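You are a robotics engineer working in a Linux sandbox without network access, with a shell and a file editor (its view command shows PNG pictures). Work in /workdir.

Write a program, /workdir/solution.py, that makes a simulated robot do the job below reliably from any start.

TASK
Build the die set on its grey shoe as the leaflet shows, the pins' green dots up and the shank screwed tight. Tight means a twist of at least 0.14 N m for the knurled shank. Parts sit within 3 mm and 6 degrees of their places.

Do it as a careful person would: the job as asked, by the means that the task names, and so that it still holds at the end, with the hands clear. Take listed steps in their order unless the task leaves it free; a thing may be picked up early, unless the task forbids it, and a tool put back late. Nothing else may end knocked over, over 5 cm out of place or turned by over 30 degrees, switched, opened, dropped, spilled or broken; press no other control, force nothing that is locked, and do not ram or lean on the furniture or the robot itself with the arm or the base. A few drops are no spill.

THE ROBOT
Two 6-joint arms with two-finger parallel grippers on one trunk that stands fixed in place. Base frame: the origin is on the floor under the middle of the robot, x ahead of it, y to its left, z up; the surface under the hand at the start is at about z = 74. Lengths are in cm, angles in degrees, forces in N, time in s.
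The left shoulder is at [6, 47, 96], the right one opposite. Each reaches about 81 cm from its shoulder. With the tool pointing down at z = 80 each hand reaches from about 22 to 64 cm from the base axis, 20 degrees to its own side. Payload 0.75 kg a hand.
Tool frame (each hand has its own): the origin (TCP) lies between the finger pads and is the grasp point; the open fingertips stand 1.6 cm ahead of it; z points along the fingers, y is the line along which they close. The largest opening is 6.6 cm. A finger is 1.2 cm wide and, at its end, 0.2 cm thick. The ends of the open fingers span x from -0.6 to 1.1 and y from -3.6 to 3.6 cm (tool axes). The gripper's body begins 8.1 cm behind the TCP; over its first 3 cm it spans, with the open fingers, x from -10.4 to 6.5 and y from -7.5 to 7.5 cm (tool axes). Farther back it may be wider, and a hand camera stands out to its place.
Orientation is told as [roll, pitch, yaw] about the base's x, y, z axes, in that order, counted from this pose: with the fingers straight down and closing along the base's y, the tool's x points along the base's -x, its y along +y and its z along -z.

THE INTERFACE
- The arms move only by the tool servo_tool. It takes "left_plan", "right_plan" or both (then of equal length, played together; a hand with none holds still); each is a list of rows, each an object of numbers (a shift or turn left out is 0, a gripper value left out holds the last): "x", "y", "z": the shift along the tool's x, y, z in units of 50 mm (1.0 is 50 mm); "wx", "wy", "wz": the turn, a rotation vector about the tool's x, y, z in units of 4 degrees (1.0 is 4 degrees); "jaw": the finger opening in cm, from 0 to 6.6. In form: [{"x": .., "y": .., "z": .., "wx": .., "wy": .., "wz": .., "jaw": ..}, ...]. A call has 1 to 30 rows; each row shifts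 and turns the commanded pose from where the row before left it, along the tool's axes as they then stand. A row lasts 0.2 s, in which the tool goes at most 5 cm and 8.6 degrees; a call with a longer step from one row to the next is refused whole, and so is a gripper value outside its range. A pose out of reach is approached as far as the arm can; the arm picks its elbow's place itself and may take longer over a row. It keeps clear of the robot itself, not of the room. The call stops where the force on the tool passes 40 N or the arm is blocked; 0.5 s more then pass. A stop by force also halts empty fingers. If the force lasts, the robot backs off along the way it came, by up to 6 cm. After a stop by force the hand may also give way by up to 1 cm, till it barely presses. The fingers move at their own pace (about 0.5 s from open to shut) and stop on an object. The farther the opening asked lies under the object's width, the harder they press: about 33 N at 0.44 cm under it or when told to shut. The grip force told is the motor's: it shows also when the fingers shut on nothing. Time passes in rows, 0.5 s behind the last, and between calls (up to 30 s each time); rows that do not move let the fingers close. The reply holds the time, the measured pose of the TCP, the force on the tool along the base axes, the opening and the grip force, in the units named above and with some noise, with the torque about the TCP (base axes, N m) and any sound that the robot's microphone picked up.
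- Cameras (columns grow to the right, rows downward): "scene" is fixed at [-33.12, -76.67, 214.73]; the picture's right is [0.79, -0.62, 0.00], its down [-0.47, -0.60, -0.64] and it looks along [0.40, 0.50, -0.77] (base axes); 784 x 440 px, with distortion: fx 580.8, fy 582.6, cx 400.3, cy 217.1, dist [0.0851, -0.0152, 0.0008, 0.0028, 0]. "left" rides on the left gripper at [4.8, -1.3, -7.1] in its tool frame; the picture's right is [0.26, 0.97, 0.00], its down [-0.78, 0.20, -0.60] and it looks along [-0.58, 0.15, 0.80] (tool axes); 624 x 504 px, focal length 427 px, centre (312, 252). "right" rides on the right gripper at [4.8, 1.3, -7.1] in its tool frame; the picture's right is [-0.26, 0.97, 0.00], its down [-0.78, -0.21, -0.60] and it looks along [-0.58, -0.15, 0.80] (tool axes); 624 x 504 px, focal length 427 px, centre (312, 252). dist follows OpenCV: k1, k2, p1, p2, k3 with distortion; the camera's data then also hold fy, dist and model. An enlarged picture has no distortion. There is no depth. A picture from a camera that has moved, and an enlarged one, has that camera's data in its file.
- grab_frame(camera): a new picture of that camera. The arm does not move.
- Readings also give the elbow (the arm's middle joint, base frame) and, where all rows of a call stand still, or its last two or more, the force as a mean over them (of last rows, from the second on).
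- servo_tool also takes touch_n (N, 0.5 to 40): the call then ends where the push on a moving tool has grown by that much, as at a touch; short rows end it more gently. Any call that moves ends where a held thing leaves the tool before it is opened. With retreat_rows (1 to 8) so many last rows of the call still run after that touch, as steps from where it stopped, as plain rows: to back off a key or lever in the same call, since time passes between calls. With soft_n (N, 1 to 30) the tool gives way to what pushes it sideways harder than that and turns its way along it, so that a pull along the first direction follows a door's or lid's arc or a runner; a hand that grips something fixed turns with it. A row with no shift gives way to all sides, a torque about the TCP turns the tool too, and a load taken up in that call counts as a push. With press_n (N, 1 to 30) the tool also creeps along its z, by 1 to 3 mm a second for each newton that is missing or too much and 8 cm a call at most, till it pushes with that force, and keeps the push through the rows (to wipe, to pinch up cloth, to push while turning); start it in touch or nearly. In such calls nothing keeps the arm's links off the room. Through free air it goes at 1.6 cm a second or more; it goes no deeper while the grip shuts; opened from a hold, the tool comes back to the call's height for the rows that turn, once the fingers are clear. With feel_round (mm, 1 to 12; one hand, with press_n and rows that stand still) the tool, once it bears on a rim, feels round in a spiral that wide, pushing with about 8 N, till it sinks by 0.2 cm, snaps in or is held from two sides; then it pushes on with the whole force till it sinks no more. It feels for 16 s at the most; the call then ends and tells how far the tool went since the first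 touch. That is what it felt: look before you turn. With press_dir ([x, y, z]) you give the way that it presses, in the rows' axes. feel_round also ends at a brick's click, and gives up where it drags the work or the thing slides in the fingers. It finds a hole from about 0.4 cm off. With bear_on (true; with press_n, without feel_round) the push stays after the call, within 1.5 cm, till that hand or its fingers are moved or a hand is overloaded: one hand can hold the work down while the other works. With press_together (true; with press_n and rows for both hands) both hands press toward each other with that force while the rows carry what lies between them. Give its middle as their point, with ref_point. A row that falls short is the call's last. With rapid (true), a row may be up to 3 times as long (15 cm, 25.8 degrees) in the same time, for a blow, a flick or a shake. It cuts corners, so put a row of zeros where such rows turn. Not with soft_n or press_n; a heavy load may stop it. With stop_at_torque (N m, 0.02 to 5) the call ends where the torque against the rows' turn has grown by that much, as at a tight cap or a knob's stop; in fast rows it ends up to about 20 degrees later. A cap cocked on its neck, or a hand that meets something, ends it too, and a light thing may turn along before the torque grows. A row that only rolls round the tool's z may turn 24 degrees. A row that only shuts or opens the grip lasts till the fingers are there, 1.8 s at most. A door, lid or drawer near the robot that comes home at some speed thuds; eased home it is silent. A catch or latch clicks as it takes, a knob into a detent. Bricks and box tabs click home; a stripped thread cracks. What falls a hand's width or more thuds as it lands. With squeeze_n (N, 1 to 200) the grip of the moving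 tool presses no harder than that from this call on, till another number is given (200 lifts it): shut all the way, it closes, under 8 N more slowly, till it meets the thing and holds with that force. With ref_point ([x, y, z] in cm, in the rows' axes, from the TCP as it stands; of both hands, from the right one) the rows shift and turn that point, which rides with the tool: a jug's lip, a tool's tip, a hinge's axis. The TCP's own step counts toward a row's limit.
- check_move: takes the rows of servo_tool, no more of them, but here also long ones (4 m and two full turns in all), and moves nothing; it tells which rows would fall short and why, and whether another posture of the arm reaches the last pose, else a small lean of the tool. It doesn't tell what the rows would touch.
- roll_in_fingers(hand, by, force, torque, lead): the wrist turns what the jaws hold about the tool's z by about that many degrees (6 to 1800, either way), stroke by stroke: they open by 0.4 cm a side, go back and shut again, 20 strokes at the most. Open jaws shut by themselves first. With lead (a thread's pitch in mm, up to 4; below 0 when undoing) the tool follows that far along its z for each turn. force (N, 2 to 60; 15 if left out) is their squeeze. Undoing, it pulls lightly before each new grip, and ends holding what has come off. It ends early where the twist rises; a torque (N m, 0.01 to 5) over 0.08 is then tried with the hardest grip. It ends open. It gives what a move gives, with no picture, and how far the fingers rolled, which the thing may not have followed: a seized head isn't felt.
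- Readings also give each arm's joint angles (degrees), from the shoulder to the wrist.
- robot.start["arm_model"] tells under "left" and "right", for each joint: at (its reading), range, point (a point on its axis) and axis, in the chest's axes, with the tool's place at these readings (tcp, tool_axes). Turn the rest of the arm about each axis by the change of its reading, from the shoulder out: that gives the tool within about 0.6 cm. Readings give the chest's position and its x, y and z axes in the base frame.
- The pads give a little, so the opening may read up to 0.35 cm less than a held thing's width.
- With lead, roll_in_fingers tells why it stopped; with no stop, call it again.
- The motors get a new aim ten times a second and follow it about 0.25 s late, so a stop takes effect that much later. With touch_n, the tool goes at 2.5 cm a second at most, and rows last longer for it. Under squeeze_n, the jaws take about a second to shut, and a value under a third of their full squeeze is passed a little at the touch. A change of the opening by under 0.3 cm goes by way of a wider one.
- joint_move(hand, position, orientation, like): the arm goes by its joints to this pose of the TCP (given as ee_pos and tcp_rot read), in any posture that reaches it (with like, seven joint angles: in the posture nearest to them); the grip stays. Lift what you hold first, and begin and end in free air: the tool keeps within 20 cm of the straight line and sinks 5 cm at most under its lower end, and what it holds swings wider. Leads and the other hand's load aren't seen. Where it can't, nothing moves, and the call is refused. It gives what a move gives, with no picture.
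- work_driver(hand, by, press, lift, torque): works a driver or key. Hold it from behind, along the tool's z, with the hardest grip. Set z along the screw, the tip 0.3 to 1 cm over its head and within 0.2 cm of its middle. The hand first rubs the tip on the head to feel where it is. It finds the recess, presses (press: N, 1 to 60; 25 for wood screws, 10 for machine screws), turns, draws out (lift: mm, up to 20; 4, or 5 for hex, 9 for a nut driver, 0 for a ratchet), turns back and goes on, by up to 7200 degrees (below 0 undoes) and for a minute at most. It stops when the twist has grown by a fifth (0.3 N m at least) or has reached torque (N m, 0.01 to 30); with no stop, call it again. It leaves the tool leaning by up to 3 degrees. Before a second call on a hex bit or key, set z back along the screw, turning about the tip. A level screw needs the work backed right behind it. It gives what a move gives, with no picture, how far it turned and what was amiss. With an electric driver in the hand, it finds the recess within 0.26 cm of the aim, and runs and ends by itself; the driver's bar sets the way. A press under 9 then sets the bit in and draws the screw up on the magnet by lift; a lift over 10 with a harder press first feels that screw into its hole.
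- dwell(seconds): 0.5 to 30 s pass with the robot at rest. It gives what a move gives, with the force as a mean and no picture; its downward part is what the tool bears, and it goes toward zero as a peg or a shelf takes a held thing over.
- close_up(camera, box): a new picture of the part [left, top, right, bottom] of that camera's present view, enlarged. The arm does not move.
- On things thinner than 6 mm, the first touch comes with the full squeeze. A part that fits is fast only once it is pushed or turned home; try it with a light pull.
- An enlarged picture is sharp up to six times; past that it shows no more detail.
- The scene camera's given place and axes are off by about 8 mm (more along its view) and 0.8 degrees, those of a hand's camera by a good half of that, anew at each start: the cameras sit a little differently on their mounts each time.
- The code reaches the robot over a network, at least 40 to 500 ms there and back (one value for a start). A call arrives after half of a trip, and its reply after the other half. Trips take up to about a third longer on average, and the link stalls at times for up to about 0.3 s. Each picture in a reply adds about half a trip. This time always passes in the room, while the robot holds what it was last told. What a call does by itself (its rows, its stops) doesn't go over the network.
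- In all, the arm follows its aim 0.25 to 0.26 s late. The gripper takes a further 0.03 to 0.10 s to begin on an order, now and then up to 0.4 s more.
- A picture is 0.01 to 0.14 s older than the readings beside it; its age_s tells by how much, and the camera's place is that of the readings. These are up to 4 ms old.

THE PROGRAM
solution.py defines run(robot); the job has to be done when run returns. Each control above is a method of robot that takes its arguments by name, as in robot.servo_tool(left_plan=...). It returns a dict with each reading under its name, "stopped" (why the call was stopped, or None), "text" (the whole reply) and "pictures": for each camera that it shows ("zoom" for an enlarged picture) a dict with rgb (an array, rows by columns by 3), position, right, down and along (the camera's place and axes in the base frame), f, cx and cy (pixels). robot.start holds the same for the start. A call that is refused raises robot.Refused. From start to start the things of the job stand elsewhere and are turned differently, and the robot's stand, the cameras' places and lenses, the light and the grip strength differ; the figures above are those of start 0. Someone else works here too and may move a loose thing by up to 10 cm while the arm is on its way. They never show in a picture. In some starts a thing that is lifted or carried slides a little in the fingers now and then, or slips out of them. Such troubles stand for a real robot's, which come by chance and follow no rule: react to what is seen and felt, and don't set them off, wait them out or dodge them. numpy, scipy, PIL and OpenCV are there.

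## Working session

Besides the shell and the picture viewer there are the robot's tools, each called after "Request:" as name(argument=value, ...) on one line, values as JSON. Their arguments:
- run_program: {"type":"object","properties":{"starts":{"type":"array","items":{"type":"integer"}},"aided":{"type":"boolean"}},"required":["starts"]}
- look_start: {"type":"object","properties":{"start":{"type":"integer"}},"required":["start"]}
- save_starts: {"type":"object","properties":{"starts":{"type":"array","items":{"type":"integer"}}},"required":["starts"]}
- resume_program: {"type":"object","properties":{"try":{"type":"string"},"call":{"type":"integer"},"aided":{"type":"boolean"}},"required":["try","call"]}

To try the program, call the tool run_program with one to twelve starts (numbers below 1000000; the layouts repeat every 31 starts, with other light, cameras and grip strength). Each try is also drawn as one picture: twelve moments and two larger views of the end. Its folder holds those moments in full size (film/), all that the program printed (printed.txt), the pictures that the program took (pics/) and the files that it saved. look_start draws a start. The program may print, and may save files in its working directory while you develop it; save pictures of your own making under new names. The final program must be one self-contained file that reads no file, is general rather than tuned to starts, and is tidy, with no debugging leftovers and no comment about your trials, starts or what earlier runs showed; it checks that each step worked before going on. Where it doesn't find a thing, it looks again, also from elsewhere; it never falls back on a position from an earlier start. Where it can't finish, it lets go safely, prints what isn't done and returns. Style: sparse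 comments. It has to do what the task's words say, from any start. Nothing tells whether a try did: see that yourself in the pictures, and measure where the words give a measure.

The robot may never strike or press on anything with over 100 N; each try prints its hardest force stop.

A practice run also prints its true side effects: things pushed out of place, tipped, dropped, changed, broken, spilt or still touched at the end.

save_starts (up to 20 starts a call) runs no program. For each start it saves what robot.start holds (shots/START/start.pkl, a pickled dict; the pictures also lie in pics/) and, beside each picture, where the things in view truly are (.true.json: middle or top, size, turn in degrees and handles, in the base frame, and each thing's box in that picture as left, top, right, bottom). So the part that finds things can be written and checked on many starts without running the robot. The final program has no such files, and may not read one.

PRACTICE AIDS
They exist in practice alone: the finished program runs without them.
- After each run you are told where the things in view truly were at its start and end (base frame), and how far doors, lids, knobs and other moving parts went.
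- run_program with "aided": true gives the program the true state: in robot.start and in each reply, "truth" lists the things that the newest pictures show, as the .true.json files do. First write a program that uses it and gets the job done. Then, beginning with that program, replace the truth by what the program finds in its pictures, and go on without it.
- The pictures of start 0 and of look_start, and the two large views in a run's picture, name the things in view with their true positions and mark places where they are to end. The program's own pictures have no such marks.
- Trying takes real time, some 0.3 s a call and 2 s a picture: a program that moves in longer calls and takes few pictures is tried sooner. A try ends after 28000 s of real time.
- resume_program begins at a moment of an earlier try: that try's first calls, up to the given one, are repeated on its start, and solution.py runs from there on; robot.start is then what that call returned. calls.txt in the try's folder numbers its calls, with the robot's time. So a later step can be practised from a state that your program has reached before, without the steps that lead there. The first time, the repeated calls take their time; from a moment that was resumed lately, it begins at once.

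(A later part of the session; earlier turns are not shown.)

```bash
cd /workdir; cat src/d_arm.py; cat src/f_plan.py
```

```text
# ---------------------------------------------------------------- the arms

OPEN = 6.6
# How far each joint's aim leads it when it has just moved, and how far at the most before it moves.
LEAD = np.array([0.17, 0.85, 0.33, 0.15, 0.1, 0.17]) * DEG
STICK = np.array([0.4, 1.1, 0.6, 0.6, 0.5, 0.6]) * DEG
WHOLE_ARM, WRIST, SHOULDER = [1] * 6, [0, 0, 0, 1, 1, 1], [0, 1, 0, 0, 0, 0]
# How far each joint gives, in radians per N cm.
SOFTNESS = DEG / np.array([150, 240, 210, 20, 38, 12])
# The upper front edge (x, z) of the room round its own stand that the robot keeps the hands out of.
STAND = np.array([16.9, 83.4])
# What is unknown about an arm: joint zeros, give under weight, base shift, camera mount, the rest.
ZEROS, GIVE, BASE, MOUNT, REST = slice(0, 6), slice(6, 9), slice(9, 12), slice(12, 18), slice(18, 24)
ARM_SPREAD = np.r_[np.array([1, 0.8, 0.8, 2.5, 2.5, 2.5, 0.3, 0.3, 0.4]) * DEG, [0.6] * 3,
                   [0.4] * 3, [0.5 * DEG] * 3, [0.05] * 3, [0.15 * DEG] * 3]


class Arm:
    """One arm: its readings, its aim, and what has been learnt about where it truly is."""

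    def __init__(self, robot, side):
        self.robot, self.side = robot, side
        self.sign = 1 if side == "left" else -1
        model = robot.start["arm_model"][side]
        points = np.array(model["point"] + [model["tcp"]])
        self.shoulder = points[1] + robot.start["chest position"]
        self.links = norm(np.diff(points[[1, 3, 5, 7]], axis=0))
        self.take(robot.start)
        self.balls, self.lead, self.wary, self.stops = hand_balls(self, OPEN), np.zeros(6), 0.0, 0
        self.errors, self.slot = np.zeros(len(ARM_SPREAD)), None
        first = View(robot.start["pictures"][side], np.eye(4), self.jaw)
        self.nominal = pose([4.81, -1.26 * self.sign, -7.09], self.read[:3, :3].T @ first.told[:3, :3])
        self.bias = (first.told @ inv(self.nominal))[:3, 3] - self.read[:3, 3]
        self.tint, self.looked_from = first.tint, first.told
        self.held, self.grip = None, None

    def take(self, reply):
        roll, pitch, yaw = np.array(reply[self.side + "_tcp_rot"]) * DEG
        self.read = pose(reply[self.side + "_ee_pos"], rot_z(yaw) @ rot_y(pitch) @ rot([roll, 0, 0]) @ DOWN)
        self.jaw = reply[self.side + "_gripper_width"]
        self.force = np.array(reply[self.side + "_wrist_force"])
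        self.reply = reply

    def forward(self, q):
        """The tool's pose, and a point on each joint's axis with that axis."""
        axes, R = [], np.eye(3)
        for angle, turn in zip(q, (rot_z, rot_y, rot_y, rot_z, rot_y, rot_z)):
            R = R @ turn(angle)
            axes.append(R)
        elbow = self.shoulder + self.links[0] * axes[1][:, 2]
        wrist = elbow + self.links[1] * axes[2][:, 2]
        return (pose(wrist + self.links[2] * R[:, 2], R), np.array([self.shoulder] * 2 + [elbow] + [wrist] * 3),
                np.array([A[:, i] for A, i in zip(axes, (2, 1, 1, 2, 1, 2))]))

    def joints(self, T):
        upper, fore, hand = self.links
        w = T[:3, 3] - hand * T[:3, 2] - self.shoulder
        bend = np.arccos(np.clip((w @ w - upper ** 2 - fore ** 2) / (2 * upper * fore), -1, 1))
        swivel = np.arctan2(w[1], w[0])
        lift = np.arctan2(np.hypot(w[0], w[1]), w[2]) - np.arctan2(fore * np.sin(bend), upper + fore * np.cos(bend))
        M = (rot_z(swivel) @ rot_y(lift + bend)).T @ T[:3, :3]
        return np.array([swivel, lift, bend, np.arctan2(M[1, 2], M[0, 2]), np.arccos(np.clip(M[2, 2], -1, 1)),
                         np.arctan2(M[2, 1], -M[2, 0])])

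    def jacobian(self, q, point):
        _, points, axes = self.forward(q)
        return np.c_[np.cross(axes, point - points), axes].T

    def error_map(self, read):
        """The matrix that takes the arm's errors to the nudge from the read pose to the true one."""
        q = self.joints(read)
        J = self.jacobian(q, read[:3, 3])
        weight = np.sin([q[1], q[1] + q[2], q[1] + q[2] + q[4]])
        return np.c_[J, J[:, [1, 2, 4]] * weight, np.eye(6)[:, :3], np.zeros((6, 6)), np.eye(6)]

    def true(self, read):
        return nudged(shifted(read, self.bias), self.error_map(read) @ self.errors)

    def reading_for(self, T):
        read = T
        for _ in range(3):
            read = nudged(read, gap(self.true(read), T))
        return read

    @property
    def tool(self):
        return self.true(self.read)

    @property
    def mount(self):
        return nudged(self.nominal, self.errors[MOUNT])

    @property
    def drag(self):
        """The joints' leads in this posture: the shoulder's friction grows as the arm reaches out."""
        return LEAD * np.where(SHOULDER, np.sqrt(norm(self.read[:2, 3] - self.shoulder[:2]) / 52), 1)

    def heading_to(self, p):
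        return np.arctan2(p[1] - self.shoulder[1], p[0] - self.shoulder[0])

    def spare(self, T):
        """About how many degrees the joints have to spare with the tool truly at T."""
        read = nudged(T, -self.error_map(T) @ self.errors)
        q = self.joints(read) / DEG
        X = apply(read, self.balls[:, :3])
        beyond = X[:, ::2] - STAND
        stand = norm(np.maximum(beyond, 0)) + np.minimum(beyond.max(1), 0)
        room = (np.minimum(stand, norm(X[:, :2] - self.shoulder[:2]) - 7) - self.balls[:, 3]).min()
        return min(81 - q[1], min((q[2] - 17) / 2.5, 4 * room) - self.wary, 155 - q[2], 110 - abs(q[3]), q[4] - 2,
                   125 - q[4], 172 - abs(q[5]))

    def within_reach(self, T):
        """The pose drawn toward the shoulder as far as a stretched arm needs."""
        wrist = apply(T, [0, 0, -self.links[2]]) - self.shoulder
        limit = np.sqrt(max((self.links[:2].sum() - 2.5) ** 2 - wrist[2] ** 2, 400))
        return shifted(T, unit(wrist * [1, 1, 0]) * min(0, limit - norm(wrist[:2])))

    def call(self, name, **arguments):
        self.take(getattr(self.robot, name)(**arguments))
        return self.reply

    def send(self, goals, step=4.0, turn=8.0, wait=0, jaw=None, touching=False, **options):
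        """Moves from the read pose through the given ones. Gives why the move was stopped, or None."""
        rows, aim, before = [], self.read, self.joints(self.read)
        for goal in goals:
            d, bends = gap(aim, goal), [self.joints(T)[2] + 0.05 for T in (aim, goal)]
            n = int(max(norm(d[:3]) / step, norm(d[3:]) / DEG / turn, 32 * np.ptp(np.log(bends)) / step)) + 1
            for _ in range(n):
                values = np.r_[d[:3] @ aim[:3, :3] / 5, d[3:] @ aim[:3, :3] / (4 * DEG)] / n
                rows.append(dict(zip(("x", "y", "z", "wx", "wy", "wz"), values.tolist())))
                aim = nudged(aim, d / n)
        rows += [{"x": 0.0} for _ in range(wait)]
        if jaw is not None:
            rows[0]["jaw"] = float(jaw)
        for i in range(0, len(rows), 30):
            stopped = self.call("servo_tool", **{self.side + "_plan": rows[i:i + 30]}, **options)["stopped"]
            if stopped:
                self.lead, self.stops = np.zeros(6), self.stops + 1
                return stopped
        went = wrap(self.joints(self.read) - before)
        self.lead = self.lead + wrap(self.joints(aim) - before) - went
        if not touching:
            self.lead = np.where(abs(went) > 0.25 * DEG, np.sign(went) * self.drag, np.clip(self.lead, -STICK, STICK))
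        return None

    def go(self, *poses, **options):
        """A coarse move through true poses."""
        return self.send([self.reading_for(T) for T in poses], **options)

    def edge_to(self, T, point=PAD, using=WHOLE_ARM, push=0.0, stir=0.0, touching=False, step=1.0):
        """One small move toward the true pose T that allows for the joints' friction.

        It leaves the tool's point pushing down with so many newtons, after stirring it round by so many cm.
        """
        tool, q = self.tool, self.joints(self.read)
        wanted = np.r_[apply(T, point) - apply(tool, point), gap(tool, T)[3:]]
        J = self.jacobian(q, apply(self.read, point))
        weight = np.array([1, 1, 0, 0.1, 0.1, 3] if using is WRIST else
                          [0, 0, 1, 0, 0, 0] if using is SHOULDER else [1, 1, 1, 10, 10, 10])
        A = J * weight[:, None] * using
        dq = np.linalg.solve(A.T @ A + 0.3 * np.eye(6), A.T @ (weight * wanted)) - push * J[2] * SOFTNESS
        moving = ramp(abs(dq), 0.04 * DEG, 0.16 * DEG)
        take_up = moving * np.sign(dq) * self.drag - self.lead
        if not touching:
            take_up[(moving > 0.5) & (abs(dq) < 0.45 * DEG) & (take_up * dq < 0)] = 0
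        first, last = (nudged(self.read, self.jacobian(q, self.read[:3, 3]) @ d) for d in (take_up, take_up + dq))
        goals = [first] if abs(take_up[1]) > 0.5 * DEG and not push else []
        if stir:
            goals += [shifted(last, stir * r * np.array([np.cos(k), np.sin(k), 0]))
                      for k, r in enumerate((0.5, 1, 1, 1, 1, 1, 1, 0.8, 0.6, 0.4, 0.2))]
        return self.send(goals + [last], step=step, turn=3.0, touching=touching)

    def swoop(self, point):
        """How the tool's point moves as the shoulder alone lowers it by a cm."""
        v = self.jacobian(self.joints(self.read), apply(self.read, point))[:3, 1]
        return v / -v[2]

    def settle(self, T, point=PAD, within=0.06, rise=0.15, tries=12):
        """Closes in on the true pose T till the tool's point is that near to it sideways and in height."""
        for attempt in range(tries):
            tool, ease = self.tool, 1 + 0.07 * attempt
            high = (apply(tool, point) - apply(T, point))[2]
            level = abs(high) < rise * ease
            goal = shifted(T, -self.swoop(point) * (high if level else np.clip(high, 0, rise / 2)))
            miss = norm((apply(goal, point) - apply(tool, point))[:2])
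            square = norm(gap(tool, T)[3:]) < max(0.7, 5 * within) * DEG * ease
            if level and square and miss < within * ease:
                return True
            if self.edge_to(goal, point, WRIST if level and square and miss < 0.18 else WHOLE_ARM):
                break
        return False

    def roll(self, angle, step=20 * DEG, **options):
        """Turns the tool about its own axis. Gives why it was stopped, or None."""
        return self.send([self.read @ pose(0, rot_z(angle * k / 3)) for k in (1, 2, 3)], turn=step / DEG, **options)

    def twist(self):
        """The torque with which the wrist turns the tool clockwise, friction included."""
        return -np.mean([self.call("dwell", seconds=0.5)[self.side + "_torque"] for _ in range(3)], axis=0) @ self.read[:3, 2]

    def picture(self):
        view = View(self.robot.grab_frame(camera=self.side)["pictures"][self.side], self.mount, self.jaw, self.tint)
        view.arm, self.tint = self, view.tint
        return view

    def place_camera(self, view):
        """Sets the view's pose by what is known now. Gives its nudge for each of the arm's errors."""
        read = shifted(view.told @ inv(self.nominal), -self.bias)
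        tool, J = self.true(read), self.error_map(read)
        view.mount = self.mount
        view.T = tool @ view.mount
        J[:3] += np.cross(J[3:].T, view.eye - tool[:3, 3]).T
        J[:, MOUNT] = np.kron(np.eye(2), tool[:3, :3])
        return J


def fit_mount(arm, views):
    """The camera's nudge on its mount, with its covariance, from the fingers' outlines."""
    t = np.linspace(0.1, 0.9, 12)[:, None]
    points = np.vstack([a + (b - a) * t for a, b in FINGER_LINES])
    along = np.repeat(unit(FINGER_LINES[:, 1] - FINGER_LINES[:, 0]), len(t), axis=0)
    prior, d = np.diag(ARM_SPREAD[MOUNT] ** -2.0), np.zeros(6)
    for reach in (60, 45, 30, 20, 12, 8, 5, 3, 3):
        H, g = prior.copy(), -prior @ d
        for view, side in itertools.product(views, (1, -1)):
            view.T = nudged(arm.nominal, d)
            X = (points + [0, view.jaw / 2, 0]) * [1, side, 1]
            uv, n, _ = view.normals(X, along * [1, side, 1] * side)
            k = np.arange(-reach, reach + 0.1, 0.25)
            line, width = uv[:, None] + n[:, None] * k[:, None], n[:, None] * (1 + reach / 20)
            inner, outer = (sample(view.rgb, line + s * width)[..., 1] for s in (-1, 1))
            step = (outer - inner) / (outer + inner + 30 if reach > 6 else 150)
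            miss, z = k[step.argmax(1)], view.depth(X)
            good = (step.max(1) > 0.1) & (abs(miss) < reach) & (uv > 4).all(1) & (uv < view.size - 5).all(1)
            G = np.c_[n, -(n * (uv - view.centre)).sum(1) / view.f] @ view.T[:3, :3].T * (view.f / z)[:, None]
            J = -np.c_[G, np.cross(X - view.eye, G)]
            w = good / (1 + (4 * miss / reach) ** 2) / max(1.0, reach / 5) ** 2
            H, g = H + J.T @ (J * w[:, None]), g + J.T @ (w * miss)
        d = d + np.linalg.solve(H, g)
    return d, np.linalg.inv(H)


# ---------------------------------------------------------------- planning

# Where a part can be held, the proper way first: how high on it the fingertips end, its width there,
# and where they end when they come from its foot.
GRIPS = {"button": [(1.15, 3.0, 1.7)], "post": [(1.8, 1.8, 2.8)], "spring": [(0.9, 3.4, 1.3)], "bush": [(0.9, 3.0, 0.9)],
         "pin": [(2.9, 2.2, 4.3), (5.0, 2.2, 6.0), (1.0, 2.2, 2.0)], "plate": [(0.3, 5.0, 1.0), (1.45, 2.6, 2.2)],
         "punch": [(3.8, 1.8, 4.6)], "shank": [(1.2, 3.6, 2.2), (3.1, 1.95, 4.4)]}
ALL_TURNS = np.arange(0, 360, 10) * DEG
WIDE, NARROW = 1.6, 0.8
Hold = collections.namedtuple("Hold", "grip width makeshift")
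Carry = collections.namedtuple("Carry", "cost arm hold goal")


def hold_for(kind, lean=0.0, rank=0, yaw=0.0):
    """The hold of a tool that leans so much against the part, about the closing line."""
    (top, width, foot), R = GRIPS[kind][rank], hand_axes(yaw, lean)
    half = 0.3 * abs(np.cos(lean)) + 0.48 * abs(np.sin(lean))
    if kind == "bush" and np.cos(lean) < 0.4:
        width = 2 * SHAPES[kind].radius
    return Hold(inv(pose((top + half if np.cos(lean) > -0.1 else foot - half) * UP - R @ PAD, R)), width, rank > 0)


def holds_for(kind):
    shape = SHAPES[kind]
    holds = [hold_for(kind, lean * DEG, rank, yaw * DEG) for rank in range(len(GRIPS[kind]))
             for lean in range(-180, 180, 4) for yaw in (range(0, 180, 15) if shape.box and rank else (0,))]
    for side in (1, -1) if shape.height < OPEN - WIDE and not shape.box else ():
        by_the_ends = pose(PAD, rot([side * np.pi / 2, 0, 0])) @ pose(-shape.height / 2 * UP)
        holds.append(Hold(by_the_ends, shape.height, True))
    return holds


def hand_balls(arm, jaw):
    """The hand as balls (x, y, z, r) in its own axes, with the margin that each is to keep."""
    balls = [(x, side * (jaw / 2 + y), TIP_Z - d, 0.05 + 0.1 * d)
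             for d in (0, 0.8, 1.6, 2.5, 3.5, 4.5, 6, 7.5) for side in (1, -1)
             for x in np.linspace(-0.25 - 0.362 * d, 0.72 + 0.225 * d, 3) for y in (0.1 * d, 0.22 + 0.44 * d)]
    balls += [(x, y, -8.3, 1.0) for x in (-3, -1, 1, 2.5) for y in np.linspace(-7.5, 7.5, 11)]
    return np.array(balls + [(5.4, -1.4 * arm.sign, -8, 2.4), (-8.3, 0, -11.5, 4.5), (0, 0, -20, 6)])


def room_for(world, X, ignore):
    """How far each point is from the bench and all that stands on it."""
    gaps = [b.distance(X) for b in world.bodies if b is not ignore]
    return np.min(gaps + [X[:, 2] - TABLE, world.leaflet.distance(X) - 0.5], axis=0)


def hand_room(world, tool, balls, ignore=None):
    return room_for(world, apply(tool, balls[:, :3]), ignore) - balls[:, 3]


def drawn_back(tool, height):
    """The tool's pose drawn back along the fingers till it stands so much higher."""
    return shifted(tool, tool[:3, 2] * height / min(tool[2, 2], -0.6))


def route(world, arm, goal):
    """Read poses by which the hand and its load go up, across and down to the read pose goal."""
    way = gap(arm.read, goal)
    if norm(way[:2]) < 2.5 and norm(way[3:]) < 10 * DEG:
        return [goal]
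    balls, first, last = hand_balls(arm, arm.jaw if arm.held else OPEN), arm.joints(arm.read), arm.joints(goal)
    if arm.held:
        balls = np.vstack([balls, np.pad(apply(arm.grip, arm.held.shape.hull), ((0, 0), (0, 1)))])
    stops = np.linspace(0, 1, 2 + int(max(norm(way[:2]) / 3.8, abs(last - first).max() / (15 * DEG))))
    path = [pose(arm.read[:3, 3] + k * way[:3], arm.forward(first + k * (last - first))[0][:3, :3]) for k in stops]
    hulls, level = [b.hull for b in world.bodies if b is not arm.held], TABLE
    for T in path:
        X = apply(arm.true(T), balls[:, :3])
        ground = np.full(len(X), TABLE + (0.0 if arm.held and not world.missing() else 7.7))
        for hull in hulls:
            near = norm(X[:, None, :2] - hull[:, :2]).min(1) < balls[:, 3] + 4.0
            ground[near] = np.maximum(ground[near], hull[:, 2].max())
        level = max(level, T[2, 3] + (ground + 3.0 + balls[:, 3] - X[:, 2]).max())
    path = [arm.within_reach(shifted(T, max(0, level - T[2, 3]) * UP)) for T in path]
    for T, _ in itertools.product(path[1:-1], range(10)):
        T[0, 3] -= (world.leaflet.distance(apply(arm.true(T), balls[:, :3])) - balls[:, 3]).min() < 2
    return path + [goal]


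def opening_at(world, arm, body, tool, width):
    """How far the fingers can open round the part with the tool there."""
    roomy = hand_room(world, tool, hand_balls(arm, width + WIDE), body).min() > 0
    return min(OPEN, width + (WIDE if roomy else NARROW))


def stance(world, arm, body, T, hold, slack=0.0):
    """The cost and the turn about the part's axis with which the arm best holds the part at T."""
    wide, narrow = (hand_balls(arm, hold.width + more) for more in (WIDE, NARROW))
    best, least = (np.inf, None), abs(lean_of(T) + lean_of(hold.grip) - np.pi)
    for angle in (0, np.pi) if body.shape.box else ALL_TURNS:
        turn = pose(0, rot_z(angle))
        tool = T @ turn @ inv(hold.grip)
        askew = abs(wrap(np.arctan2(-tool[0, 1], tool[1, 1]) - arm.heading_to(T[:3, 3]))) / DEG
        cost = 0.12 * askew + 0.4 * max(0, askew - 115) + 25 * (abs(tool[2, 1]) + np.pi - lean_of(tool) - least)
        if cost > best[0] or abs(tool[2, 1]) > 0.45 or tool[2, 2] > -0.58 + 0.1 * slack:
            continue
        spare = arm.spare(tool) + 2 * slack
        if spare > 0.5:
            spare = min(spare, arm.spare(shifted(tool, 5 * UP)) + 2 * slack)
            room = hand_room(world, tool, wide, body)
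            cost += 3 * max(0, 5 - spare) + 25 * max(0, (np.minimum(wide[:, 3], 0.6) - room).max())
            if spare > 0.5 and cost < best[0] and hand_room(world, tool, narrow, body).min() > -0.3 * slack:
                best = (cost, turn)
    return best


def free_spots(world, body, giver, taker):
    """Upright poses on the bare bench, the handiest for the two arms first."""
    shape, spots = body.shape, []
    for x, y, yaw in itertools.product(range(27, 57, 2), range(-28, 46, 2), range(0, 180, 30) if shape.box else (0,)):
        T = pose([x, y, TABLE], rot_z(yaw * DEG))
        X = apply(T, shape.hull * [1, 1, 0] + UP)
        room = min(o.distance(X).min() for o in world.loose if o is not body)
        on_bench = x > world.front + 4 and X[:, 0].min() > max(21, world.front + 0.5)
        if room > 1.8 and on_bench and world.leaflet.distance(X).min() > 5:
            stretch = [max(0, norm(T[:2, 3] - arm.shoulder[:2]) - 55) for arm in (giver, taker)]
            cramped = max(0, (4.5 if lean_of(body.T) < 0.6 else 7.5) - room)
            spots.append((stretch[0] + 1.5 * stretch[1] + 2 * cramped + 0.05 * norm(T[:2, 3] - body.xy), T))
    return [T for _, T in sorted(spots, key=lambda spot: spot[0])]


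class Planner:
    """Finds the way in which a part is best taken up and carried on toward its seat."""

    def __init__(self, world, body, slack=0.0):
        self.world, self.body, self.slack, self.known = world, body, slack, {}
        self.holds = holds_for(body.kind)

    def holding(self, arm, T, index):
        key = arm.side, T.tobytes(), index
            self.known[key] = stance(self.world, arm, self.body, T, self.holds[index], self.slack)[0]

    def carry(self, source, goal, rough=False):
        """The cheapest way for one hand to take the part from one pose to another."""
        grips, makeshift = np.array([h.grip for h in self.holds]), np.array([h.makeshift for h in self.holds])
        tilts = np.array([abs(lean_of(T) - np.arccos(-grips[:, 2, 2])) / DEG for T in (source, goal)])
        efforts = (0.3 if rough else 1) * (tilts + 0.02 * tilts ** 2).mean(0) + 5 * (grips[:, 0, 2] > 0.42) + 30 * makeshift
        best = Carry(np.inf, None, None, goal)
        usable = np.flatnonzero((tilts.max(0) < 53) & (rough | ~makeshift))
        for index, arm in itertools.product(usable[np.argsort(efforts[usable])], self.world.arms):
            cost = efforts[index] + 3 * max(0, norm(goal[:2, 3] - arm.shoulder[:2]) - 62) * (not rough)
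            for T in (source, goal):
                if cost < best.cost:
                    cost += self.holding(arm, T, index)
            if cost < best.cost:
                best = Carry(cost, arm, self.holds[index], goal)
        return best

    def by_way_of(self, stages, enough):
        """The best first carry over stages of three poses: as the part is let go, as it then rests, and after that."""
        found = []
        for let_go, rest, after in stages:
            first = self.carry(self.body.T, let_go, rough=True)
            if first.cost < np.inf:
                found.append(first._replace(cost=first.cost + self.carry(rest, after).cost))
            if sum(carry.cost < np.inf for carry in found) == enough:
                break
        return min(found + [Carry(np.inf, None, None, None)], key=lambda carry: carry.cost)

    def next_carry(self, goal):
        """To the goal itself, or to where it stands handier, or to where it lies handier; else None."""
        world, body, shape = self.world, self.body, self.body.shape
        lean, tipped = lean_of(body.T) / DEG, max((90, *shape.lying)) - 90

        def leaning(spot, degrees, yaw):
            return shape.resting(spot[:2, 3], TABLE, degrees * DEG, yaw) if degrees else spot

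        def standing(spot):
            """A hand turns a part by a right angle at most; a stout one tips onto its foot by itself."""
            return [leaning(spot, tipped, yaw) for yaw in ALL_TURNS[::3]] if tipped and lean > 95 else [spot]

        best, detour = self.carry(body.T, goal), 45 if body.kind in ("post", "punch") else 22
        giver = self.carry(body.T, body.T, rough=True).arm if best.cost > detour + 8 else None
        if giver and lean < 135:
            spots = free_spots(world, body, giver, world.arms[0])[:60:2]
            relay = self.by_way_of([(T, spot, goal) for spot in spots for T in standing(spot)], 8)
            if relay.cost + detour < best.cost:
                best = relay
        if giver and best.cost == np.inf:
            spots = free_spots(world, body, giver, giver)[:18:3]
            best = self.by_way_of([(T, spot, spot) for spot in spots for T in standing(spot)], 8)
            if best.cost == np.inf and not shape.box:
                leans = max(shape.lying[0], lean - 75), shape.lying[0], tipped
                best = self.by_way_of([[leaning(spot, a, yaw) for a in leans] for spot in spots for yaw in ALL_TURNS[::3]], 8)
        return best if best.cost < np.inf else None


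def view_pose(world, arm, target, distance, slant, turn=0.0):
    """A clear pose from which the camera sees the target above the fingers, or None."""
    ray, balls = arm.nominal[:3, :3] @ unit([0, -0.2, 1]), hand_balls(arm, OPEN)
    for farther, lean in itertools.product((0, 3, 6), np.arange(slant - 25, 46, 4)):
        R = hand_axes(arm.heading_to(target) + turn * DEG, lean * DEG)
        T = pose(target - R @ ((distance + farther) * ray + arm.nominal[:3, 3]), R)
        if arm.spare(T) > 2 and hand_room(world, T, balls, arm.held).min() > 2.5:
            return T
    return None
```

```bash
cd /workdir; cat src/a_geometry.py src/b_shapes.py src/c_view.py
```

```text
"""Builds the die set: finds the parts with the hand cameras and sets them in one by one."""
import collections
import copy
import itertools

import cv2
import numpy as np

DEG = np.pi / 180
UP = np.array([0.0, 0.0, 1.0])
DOWN = np.diag([-1.0, 1.0, -1.0])
TABLE = 74.0


class Trouble(Exception):
    """A step did not work out."""


# ---------------------------------------------------------------- geometry

def norm(v):
    return np.linalg.norm(v, axis=-1)


def unit(v):
    v = np.asarray(v, float)
    return v / np.maximum(norm(v), 1e-12)[..., None]


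def rot(v):
    return cv2.Rodrigues(np.array(v, float))[0]


def turn_of(R):
    return cv2.Rodrigues(np.ascontiguousarray(R[:3, :3]))[0].ravel()


def rot_y(a):
    return rot([0, a, 0])


def rot_z(a):
    return rot([0, 0, a])


def swing(a, b):
    """The shortest rotation that takes the direction a to b."""
    c = np.cross(a, b)
    return rot(unit(c) * np.arctan2(norm(c), np.dot(a, b)))


def wrap(a, period=2 * np.pi):
    return (a + period / 2) % period - period / 2


def pose(p, R=None):
    T = np.eye(4)
    T[:3, 3] = p
    if R is not None:
        T[:3, :3] = R
    return T


def inv(T):
    return pose(-T[:3, :3].T @ T[:3, 3], T[:3, :3].T)


def apply(T, X):
    return np.asarray(X, float) @ T[:3, :3].T + T[:3, 3]


def shifted(T, d):
    return pose(T[:3, 3] + d, T[:3, :3])


def nudged(T, d):
    """T shifted by d[:3] and turned about its own origin by d[3:]."""
    return pose(T[:3, 3] + d[:3], rot(d[3:6]) @ T[:3, :3])


def gap(A, B):
    """The nudge that takes A to B."""
    return np.r_[B[:3, 3] - A[:3, 3], turn_of(B[:3, :3] @ A[:3, :3].T)]


def yaw_of(T):
    return np.arctan2(T[1, 0], T[0, 0])


def lean_of(T):
    return np.arccos(np.clip(T[2, 2], -1, 1))


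def hand_axes(heading, lean=0.0):
    """Fingers down, leaning outward along the heading, closing level."""
    return rot_z(heading) @ rot_y(-lean) @ DOWN


# ---------------------------------------------------------------- the parts

class Shape:
    """A part, upright, with its origin in the middle of its foot.

    drums: (r, z0, z1); box: (half length, half width, height); bores: (x, y, r, floor);
    rings: round edges (x, y, r, z[, fillet]); patch: a ring (r0, r1, z) of the part's colour;
    flank: the first drum's colour; lying: by how many degrees the part may lean when it lies on its side;
    marks: discs (x, y, r, z) within which it may show further edges.
    """

    def __init__(self, colour, patch, drums=(), box=None, bores=(), rings=(), flank=None, lying=(90,), marks=()):
        self.colour, self.patch, self.drums = colour, patch, drums
        self.box, self.bores, self.rings = box, bores, rings
        self.flank, self.lying, self.marks = flank or colour, lying, marks
        self.height = max([d[2] for d in drums] + [box[2] if box else 0])
        self.radius = np.hypot(*box[:2]) if box else max(d[0] for d in drums)
        self.span = np.hypot(self.radius, self.height / 2)
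        hull = [(r * np.cos(a), r * np.sin(a), z) for r, z0, z1 in drums
                for z in np.linspace(z0, z1, 2 + int(z1 - z0) // 2) for a in np.arange(12) * 30 * DEG]
        if box:
            hull += itertools.product(np.linspace(-box[0], box[0], 9), (-box[1], 0, box[1]), (0, box[2]))
        self.hull = np.array(hull)

    def resting(self, xy, level=TABLE, lean=0.0, yaw=0.0, spin=0.0):
        """Its pose with the middle over xy and the lowest point on that level."""
        R = rot_z(yaw) @ rot_y(lean) @ rot_z(spin)
        return pose([*(xy - R[:2, 2] * self.height / 2), level - (self.hull @ R[2]).min()], R)

    def distance(self, X):
        """About how far the points lie outside the part, bores filled."""
        r, z = np.hypot(X[..., 0], X[..., 1]), X[..., 2]
        outs = [(r - R, np.maximum(z0 - z, z - z1)) for R, z0, z1 in self.drums]
        if self.box:
            a, b, h = self.box
            outs.append((np.maximum(abs(X[..., 0]) - a, abs(X[..., 1]) - b), np.maximum(-z, z - h)))
        return np.min([np.maximum(*out) for out in outs], axis=0)

    def holds(self, X, grow):
        inside = self.distance(X) < grow
        for x, y, r, floor in self.bores:
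            inside &= (np.hypot(X[..., 0] - x, X[..., 1] - y) > r - grow) | (X[..., 2] < floor + grow)
        return inside

    def edges(self, eye, step):
        """Points and tangents along each edge or outline that may show from the eye."""
        found = []

        def line(a, b):
            a, b = np.array(a, float), np.array(b, float)
            n = max(2, int(norm(b - a) / step))
            found.append((a + (b - a) * ((np.arange(n) + 0.5) / n)[:, None], np.tile(unit(b - a), (n, 1))))

        for x, y, r, z, *fillet in self.rings:
            phi = np.linspace(0, 2 * np.pi, max(12, int(2 * np.pi * r / step)), endpoint=False)
            out = np.c_[np.cos(phi), np.sin(phi), 0 * phi]
            X, along = r * out + [x, y, z], np.cross(UP, out)
            if fillet:
                n = unit(np.cross(along, X - eye))
                n *= np.sign((n * (out + UP)).sum(1))[:, None]
                rim = (n[:, 2] > 0) & ((n * out).sum(1) > 0)
                X, along = (X + fillet[0] * n)[rim], along[rim]
            found.append((X, along))
        for r, z0, z1 in (d for d in self.drums if d[2] - d[1] > 0.7):
            half = np.arccos(min(1.0, r / (np.hypot(*eye[:2]) + 1e-9)))
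            for phi in np.arctan2(eye[1], eye[0]) + np.array([half, -half]):
                line([r * np.cos(phi), r * np.sin(phi), z0 + 0.1], [r * np.cos(phi), r * np.sin(phi), z1 - 0.1])
        if self.box:
            a, b, h = self.box
            corners = np.array([(a, b), (-a, b), (-a, -b), (a, -b)])
            facing = [eye[1] > b, eye[0] < -a, eye[1] < -b, eye[0] > a]
            for i, (p, q) in enumerate(zip(corners, np.roll(corners, -1, 0))):
                line([*p, h], [*q, h])
                if facing[i]:
                    line([*p, 0.03], [*q, 0.03])
                if facing[i] or facing[i - 1]:
                    line([*p, 0.1], [*p, h - 0.1])
        return found

    def patch_points(self):
        r0, r1, z = self.patch
        k = np.arange(90)
        r = np.sqrt(r0 ** 2 + (r1 ** 2 - r0 ** 2) * (k + 0.5) / len(k))
        X = np.c_[r * np.cos(2.4 * k), r * np.sin(2.4 * k), np.full(len(k), z)]
        return X[self.holds(X - 0.2 * UP, -0.1)] if self.box else X

    def flank_points(self):
        r, z0, z1 = self.drums[0]
        k = np.arange(90)
        return np.c_[r * np.cos(2.4 * k), r * np.sin(2.4 * k), z0 + (z1 - z0) * (k + 0.5) / len(k)]


PIN_X, ROW_Y, POST_Y = 5.6, 1.7, -3.1
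SHOE_BORES = [(-PIN_X, ROW_Y, 1.1, 0.5), (PIN_X, ROW_Y, 1.1, 0.5), (0, ROW_Y, 1.21, 1.5), (0, POST_Y, 0.59, 1.3)]
SHAPES = {
    "shoe": Shape("slate", (0, 9, 2.45), box=(8.48, 4.98, 2.45), bores=SHOE_BORES,
                  rings=[(x, y, r, 2.36) for x, y, r, _ in SHOE_BORES]),
    "holder": Shape("white", (0, 9, 3.96), box=(9.0, 2.5, 3.96), bores=[(0, 0, 0.64, 1.0)],
                    rings=[(0, 0, 0.64, 3.89)], marks=[(-6, 0, 1.3, 3.96), (6, 0, 1.3, 3.96)]),
    "plate": Shape("steel", (1.5, 8, 1.36), box=(8.0, 2.5, 1.36), drums=[(1.3, 1.4, 2.26)],
                   bores=[(-PIN_X, 0, 1.51, -1), (PIN_X, 0, 1.51, -1), (0, 0, 0.55, -1)],
                   rings=[(-PIN_X, 0, 1.51, 1.27), (PIN_X, 0, 1.51, 1.27), (0, 0, 0.55, 2.19), (0, 0, 1.3, 2.24)],
                   flank="sheen", lying=()),
    "button": Shape("steel", (0.6, 1.4, 2.0), drums=[(1.49, 0.9, 1.98), (1.19, 0, 0.9)], bores=[(0, 0, 0.41, -1)],
                    rings=[(0, 0, 1.47, 1.96), (0, 0, 1.49, 0.91), (0, 0, 0.41, 1.92), (0, 0, 1.17, 0.05),
                           (0, 0, 0.41, 0.02)], flank="sheen", lying=(90, 71.5)),
    "post": Shape("red", (0, 0.8, 3.3), drums=[(0.89, 1.1, 3.26), (0.58, 0, 1.1)],
                  rings=[(0, 0, 0.87, 3.22), (0, 0, 0.88, 1.14), (0, 0, 0.55, 0.05)]),
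    "pin": Shape("green", (0, 0.38, 7.2), drums=[(1.09, 0, 6.65), (0.6, 6.65, 7.2)], flank="sheen",
                 rings=[(0, 0, 0.47, 7.19), (0, 0, 1.08, 0.05), (0, 0, 0.58, 6.66, 0.5), (0, 0, 1.1, 1.75)]),
    "spring": Shape("blue", (1.25, 1.6, 2.2), drums=[(1.66, 0, 2.18)], bores=[(0, 0, 1.2, -1)],
                    rings=[(0, 0, 1.67, 2.15), (0, 0, 1.19, 2.17), (0, 0, 1.65, 0.02), (0, 0, 1.22, 0.03)]),
    "bush": Shape("brass", (1.15, 1.45, 2.0), drums=[(1.83, 0, 0.48), (1.49, 0.48, 1.9)], bores=[(0, 0, 1.11, -1)],
                  rings=[(0, 0, 1.47, 1.84), (0, 0, 1.11, 1.9), (0, 0, 1.83, 0.45), (0, 0, 1.82, 0.03),
                         (0, 0, 1.11, 0.11)], lying=(103.5,)),
    "punch": Shape("black", (0, 0.8, 4.9), drums=[(0.89, 3.74, 4.87), (0.58, 1.4, 3.74), (0.39, 0, 1.4)],
                   rings=[(0, 0, 0.88, 4.84), (0, 0, 0.87, 3.76), (0, 0, 0.57, 1.44), (0, 0, 0.39, 0.02)], lying=(82.5,)),
    "shank": Shape("black", (0, 0.9, 4.85), drums=[(1.77, 0, 2.62), (0.97, 2.62, 4.83)],
                   rings=[(0, 0, 0.96, 4.78), (0, 0, 1.76, 2.59), (0, 0, 1.76, 0.08), (0, 0, 1.45, 0)], lying=(110, 90)),
}


class Body:
    """A part with its pose T, its slot in the map's state and, once built in, its seat on the shoe."""

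    def __init__(self, kind, T):
        self.kind, self.shape, self.T = kind, SHAPES[kind], T
        self.slot, self.seat = None, None
        self.score, self.fit, self.misses, self.checked = 0.0, 0.0, 0, False

    @property
    def xy(self):
        return self.middle[:2]

    @property
    def middle(self):
        return apply(self.T, [0, 0, self.shape.height / 2])

    @property
    def hull(self):
        return apply(self.T, self.shape.hull)

    @property
    def rest(self):
        """Of the leans (degrees) with which it can rest on a flat surface, the nearest."""
        return min((0, *self.shape.lying, 180), key=lambda angle: abs(angle - lean_of(self.T) / DEG))

    @property
    def glints(self):
        """Whether it lies on the bench with highlights that outshine its outline."""
        return self.kind in ("pin", "button", "punch") and abs(self.T[2, 2]) < 0.6 and self.middle[2] < TABLE + 2.8

    def finish(self):
        """The colour by which it is known as it stands or lies, and points of it that have that colour."""
        if lean_of(self.T) < 35 * DEG:
            return self.shape.colour, self.shape.patch_points()
        return self.shape.flank, self.shape.patch_points() if self.shape.box else self.shape.flank_points()

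    def distance(self, X):
        return self.shape.distance(apply(inv(self.T), X))

    def turned(self, angle):
        """Its pose after a turn about the upright through its middle."""
        return pose(self.middle, rot_z(angle)) @ shifted(self.T, -self.middle)

    def reversed(self):
        """Its pose with the two ends changed over."""
        return self.T @ pose(self.shape.height * UP, DOWN)

    def hides(self, eye, X, grow):
        """Which of the points it covers, seen from the eye."""
        reach = self.shape.span + 0.3
        ray, hidden = unit(eye - X), np.zeros(len(X), bool)
        nearest = ((self.middle - X) * ray).sum(1)
        half = np.sqrt(np.maximum(reach ** 2 - norm(X + ray * nearest[:, None] - self.middle) ** 2, 0))
        near = (half > 0) & (nearest + half > 0.1)
        if near.any():
            start, end = np.maximum(nearest - half, 0.08)[near], (nearest + half)[near]
            t = start[:, None] + (end - start)[:, None] * np.linspace(0, 1, 28) ** 1.6
            P = X[near, None] + ray[near, None] * t[..., None]
            hidden[near] = self.shape.holds(apply(inv(self.T), P), grow).any(1)
        return hidden


# ---------------------------------------------------------------- pictures

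TIP_Z = 1.62
PAD = np.array([0.24, 0.0, TIP_Z - 0.3])
# A finger's outline, with y counted outward from its tip's inner edge.
FINGER_LINES = np.array([[(-0.25, 0, TIP_Z), (0.72, 0, TIP_Z)], [(-1.92, 0.45, -3), (-0.25, 0, TIP_Z)],
                         [(0.72, 0.22, TIP_Z), (1.46, 1.78, -2)]])
# The finger's faces as rows (a, b, c, d): inside, a x + b y + c (z - TIP_Z) + d < 0.
FINGER_FACES = np.array([(0, 0, 1, 0), (0, -1, -0.097, 0), (0, 1, 0.44, -0.22),
                         (-1, 0, 0.362, -0.25), (1, 0, 0.225, -0.72)])


def ramp(x, a, b):
    return np.clip((x - a) / (b - a), 0, 1)


def sample(image, uv):
    uv = uv.astype(np.float32)
    return cv2.remap(image, uv[..., 0], uv[..., 1], cv2.INTER_LINEAR, borderMode=cv2.BORDER_REPLICATE)


class View:
    """A hand camera's picture, with the best guess T of where the camera was."""

    def __init__(self, picture, mount, jaw, tint=None):
        self.rgb = cv2.GaussianBlur(picture["rgb"].astype(np.float32), (0, 0), 0.8)
        self.f, self.centre = picture["f"], np.array([picture["cx"], picture["cy"]]) - 0.5
        self.size = np.array(self.rgb.shape[1::-1])
        u, _, v = np.linalg.svd(np.array([picture["right"], picture["down"], picture["along"]], float).T)
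        self.told = pose(picture["position"], u @ v)
        self.T, self.mount, self.jaw = self.told, mount, jaw
        hue = np.log(self.rgb + 8)
        self.tones = {False: np.log(self.rgb + 25), True: 2.5 * hue - 2.4 * hue.mean(2, keepdims=True)}
        self.tint = self.bench_tint(tint)
        self.colours, self.grains, self.heed = {}, {}, np.ones(self.rgb.shape[:2], np.float32)

    @property
    def eye(self):
        return self.T[:3, 3]

    @property
    def tool(self):
        return self.T @ inv(self.mount)

    def chroma(self):
        r, g, b = np.log(self.rgb + 6).transpose(2, 0, 1)
        return np.dstack([r - g, b - g, g])

    def bench_tint(self, earlier):
        """The bench's chroma and brightness, against which all colours are judged."""
        c = self.chroma()[::4, ::4].reshape(-1, 3)
        green = (c[:, 0] + c[:, 1] < -0.24) & (c[:, 0] + c[:, 1] > -0.8) & (c[:, 2] > 3.9)
        green &= abs(c[:, 0] - c[:, 1]) < 0.6
        if green.mean() < 0.04 and earlier is not None:
            return earlier
        return np.median(c[green] if green.any() else c, axis=0)

    def colour(self, name):
        """How much each pixel looks like the named finish, from 0 to 1."""
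        if not self.colours:
            a, b, light = (self.chroma() - self.tint).astype(np.float32).transpose(2, 0, 1)
            grey = ramp(a + b, 0.16, 0.3) * ramp(abs(a - b), 0.55, 0.35) * ramp(a + b, 1.1, 0.85)
            self.colours = {
                "blue": ramp(b - a, 0.45, 0.75) * ramp(b, 0.25, 0.45),
                "red": ramp(a, 0.6, 0.85) * ramp(b, -0.2, 0.0),
                "brass": ramp(a - b, 0.25, 0.5) * ramp(a, 0.12, 0.25) * ramp(b, 0.1, -0.05),
                "green": ramp(-a, 0.08, 0.25) * ramp(b, 0.15, 0.03),
                "black": ramp(light, -0.25, -0.55) * ramp(abs(a - b), 0.55, 0.35) * ramp(a + b, 0.05, 0.2),
                "slate": grey * ramp(light, 0.3, 0.0) * ramp(light, -1.9, -1.5) * ramp(b - a, -0.08, 0.0),
                "white": grey * ramp(light, -0.3, 0.0),
                "steel": grey * ramp(light, -1.0, -0.6),
                "sheen": ramp(a + b, 0.05, 0.16) * ramp(abs(a - b), 0.5, 0.3) * ramp(light, -1.0, -0.6),
                "bench": ramp(np.hypot(a, b), 0.2, 0.12) * ramp(light, -1.3, -0.9),
            }
        return self.colours[name]

    def project(self, X):
        c = apply(inv(self.T), X)
        return self.f * c[..., :2] / np.maximum(c[..., 2:], 0.5) + self.centre

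    def depth(self, X):
        return (X - self.eye) @ self.T[:3, 2]

    def on_level(self, uv, z):
        """Where the pixels' rays meet the height z."""
        uv = (np.asarray(uv, float) - self.centre) / self.f
        ray = np.concatenate([uv, np.ones_like(uv[..., :1])], -1) @ self.T[:3, :3].T
        return self.eye + ray * (z - self.eye[2]) / np.minimum(ray[..., 2:], -0.05)

    def shows(self, X, margin=0.08):
        """Which points lie in the picture and not behind a finger."""
        uv = self.project(X)
        seen = (uv > 3).all(1) & (uv < self.size - 4).all(1) & (self.depth(X) > 1)
        eye, P = self.mount[:3, 3], apply(inv(self.tool), X)
        for side in (1, -1):
            a, b = ((Q * [1, side, 1] - [0, self.jaw / 2, TIP_Z]) @ FINGER_FACES[:, :3].T
                    + FINGER_FACES[:, 3] - margin for Q in (eye, P))
            t = a / np.where(abs(a - b) < 1e-9, 1e-9, a - b)
            enters, leaves = np.where(a > b, t, 0).max(1), np.where(a < b, t, 1).min(1)
            seen &= np.maximum(enters, 0) >= np.minimum(leaves, 1)
        return seen

    def visible(self, body, X, others):
        seen = self.shows(X)
        for other in [body] + [o for o in others if o is not body]:
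            if seen.any():
                seen[seen] = ~other.hides(self.eye, X[seen], -0.045 if other is body else 0.03)
        return seen

    def normals(self, X, along):
        """The pixels of edge points, the edges' normals there and how little they are foreshortened."""
        uv = self.project(X)
        t = (self.project(X + 0.01 * along) - uv) * 100
        return uv, unit(t)[:, ::-1] * [1, -1], norm(t) * self.depth(X) / self.f

    def outline(self, body, others=()):
        """The body's visible edge points and tangents, in its own axes."""
        step = np.clip(4 * self.depth(body.middle) / self.f, 0.15, 0.4) * (1.5 if body.shape.box else 1)
        X, along = map(np.vstack, zip(*body.shape.edges(apply(inv(body.T), self.eye), step)))
        W = apply(body.T, X)
        keep = self.visible(body, W, others) & (self.normals(W, along @ body.T[:3, :3].T)[2] > 0.2)
        return X[keep], along[keep]

    def find_edges(self, tone, uv, n, spread):
        """How far along each normal the likeliest edge lies, and how clear it is (0 to 1)."""
        k = np.arange(-np.ceil(2.5 * spread) - 2, np.ceil(2.5 * spread) + 2.1, 0.5)
        line, side = uv[:, None] + n[:, None] * k[:, None], (n[:, ::-1] * [1, -1])[:, None]
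        profile = sum(sample(tone, line + s * side) for s in (-2, -1, 0, 1, 2)) / 5
        slope = profile[:, 3:] - profile[:, :-3]
        mean = slope.mean(2, keepdims=True)
        power = np.sqrt(mean[..., 0] ** 2 + 2 * ((slope - mean) ** 2).sum(2)) / 1.5
        a, b, c = power[:, :-2], power[:, 1:-1], power[:, 2:]
        at = k[1:-4] + 0.75 + 0.25 * np.clip((c - a) / np.maximum(2 * b - a - c, 1e-6), -1, 1)
        merit = np.where((b >= a) & (b > c), np.maximum(b - 0.006, 0), 0) ** 0.7 * np.exp(-0.5 * (at / spread) ** 2)
        best = np.arange(len(uv)), merit.argmax(1)
        return at[best], ramp(b[best], 0.008, 0.035) * (merit[best] > 0)

    def pulls(self, body, outline, spread):
        """Weighted rows (points, gradients, misses) that draw an outline onto the picture's edges."""
        X = apply(body.T, outline[0])
        uv, n, _ = self.normals(X, outline[1] @ body.T[:3, :3].T)
        spread = max(spread, 0.12 * body.glints * self.f / self.depth(body.middle))
        miss, clear = self.find_edges(self.tones[body.glints], uv, n, spread)
        z = self.depth(X)
        g = np.c_[n, -(n * (uv - self.centre)).sum(1) / self.f] @ self.T[:3, :3].T * (self.f / z)[:, None]
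        noise = np.hypot(0.25 * spread, 0.02 * self.f / z)
        fits = clear / (1 + (miss / (1.5 * noise)) ** 2) ** 2
        share = min(1.0, (36 if body.shape.box else 14) / len(X))
        w = np.sqrt(fits * share) / noise
        return X, g * w[:, None], miss * w, float(np.mean(clear * (abs(miss) < 2 * noise)))

    def grain(self, scale, by_hue=False):
        """The picture's edges at that scale, as the cosine and sine of twice their angle."""
        if (scale, by_hue) not in self.grains:
            tone = cv2.resize(self.tones[by_hue], None, fx=scale, fy=scale, interpolation=cv2.INTER_AREA)
            gx, gy = (cv2.Sobel(tone, cv2.CV_32F, i, 1 - i) / 8 for i in (1, 0))
            xx, yy, xy = (gx * gx).mean(2), (gy * gy).mean(2), (gx * gy).mean(2)
            weight = cv2.resize(self.heed, xx.shape[::-1], interpolation=cv2.INTER_AREA) / (xx + yy + 6e-4)
            self.grains[scale, by_hue] = [(xx - yy) * weight, 2 * xy * weight]
        return self.grains[scale, by_hue]

    def without(self, known):
        """This view, blind to the edges that the known bodies explain."""
        rest, a = copy.copy(self), np.arange(16) * np.pi / 8
        rest.grains, rest.heed = {}, self.heed.copy()
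        for body in (b for b in known if self.depth(b.hull).min() > 1):
            shape, patches = body.shape, [body.shape.hull]
            if shape.box:
                patches = [np.array([P - 0.3 * t, P + 0.3 * t]) for P, t in zip(*self.outline(body))]
                patches += [np.c_[x + r * np.cos(a), y + r * np.sin(a), z + 0 * a] for x, y, r, z in (*shape.rings, *shape.marks)]
            for X in patches:
                corners = cv2.convexHull(np.rint(self.project(apply(body.T, X))).astype(np.int32))
                cv2.fillConvexPoly(rest.heed, corners, 0)
                cv2.polylines(rest.heed, [corners], True, 0, int(0.25 * self.f / self.depth(body.middle)) + 3)
        return rest

    def search(self, body, reach, others=(), turns=(0.0,), detail=None, by_hue=True):
        """Slides the body's outline and colour over the picture, up to reach pixels, at detail pixels a cm.

        Gives the best score (0 to 1), the shift in pixels and the turn about the upright.
        """
        X, along = self.outline(body, others)
        if len(X) < 8:
            return 0.0, np.zeros(2), 0.0
        finish, patch = body.finish()
        patch = patch[self.visible(body, apply(body.T, patch), others)]
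        detail = detail or (7 if body.shape.box or body.glints else 13)
        scale = min(1.0, 0.05 * max(1, round(20 * detail * self.depth(body.middle) / self.f)))
        colour = cv2.resize(self.colour(finish), None, fx=scale, fy=scale, interpolation=cv2.INTER_AREA)
        r = int(reach * scale) + 1
        maps = [np.pad(m, r + 2) for m in self.grain(scale, by_hue and body.glints) + [colour]]

        def slide(image, uv, weights):
            total = np.zeros((2 * r + 1, 2 * r + 1), np.float32)
            at = np.clip(np.rint((uv + 0.5) * scale - 0.5), -2, np.array(colour.shape[::-1]) + 1).astype(int) + 2
            for (u, v), w in zip(at, weights):
                total += w * image[v:v + 2 * r + 1, u:u + 2 * r + 1]
            return total / max(1, len(at))

        k = np.arange(-r, r + 1) / r
        far = 0.06 * (k[:, None] ** 2 + k ** 2)
        best = (-1.0, np.zeros(2), 0.0)
        for turn in turns:
            T = body.turned(turn)
            uv, n, _ = self.normals(apply(T, X), along @ T[:3, :3].T)
            score = slide(maps[0], uv, n[:, 0] ** 2 - n[:, 1] ** 2) + slide(maps[1], uv, 2 * n[:, 0] * n[:, 1])
            if len(patch) > 5:
                score *= 0.35 + 0.65 * ramp(slide(maps[2], self.project(apply(T, patch)), np.ones(len(patch))), 0, 0.6)
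            v, u = np.unravel_index((score - far).argmax(), score.shape)
            if score[v, u] > best[0]:
                best = (float(score[v, u]), np.array([u - r, v - r]) / scale, turn)
        return best
```

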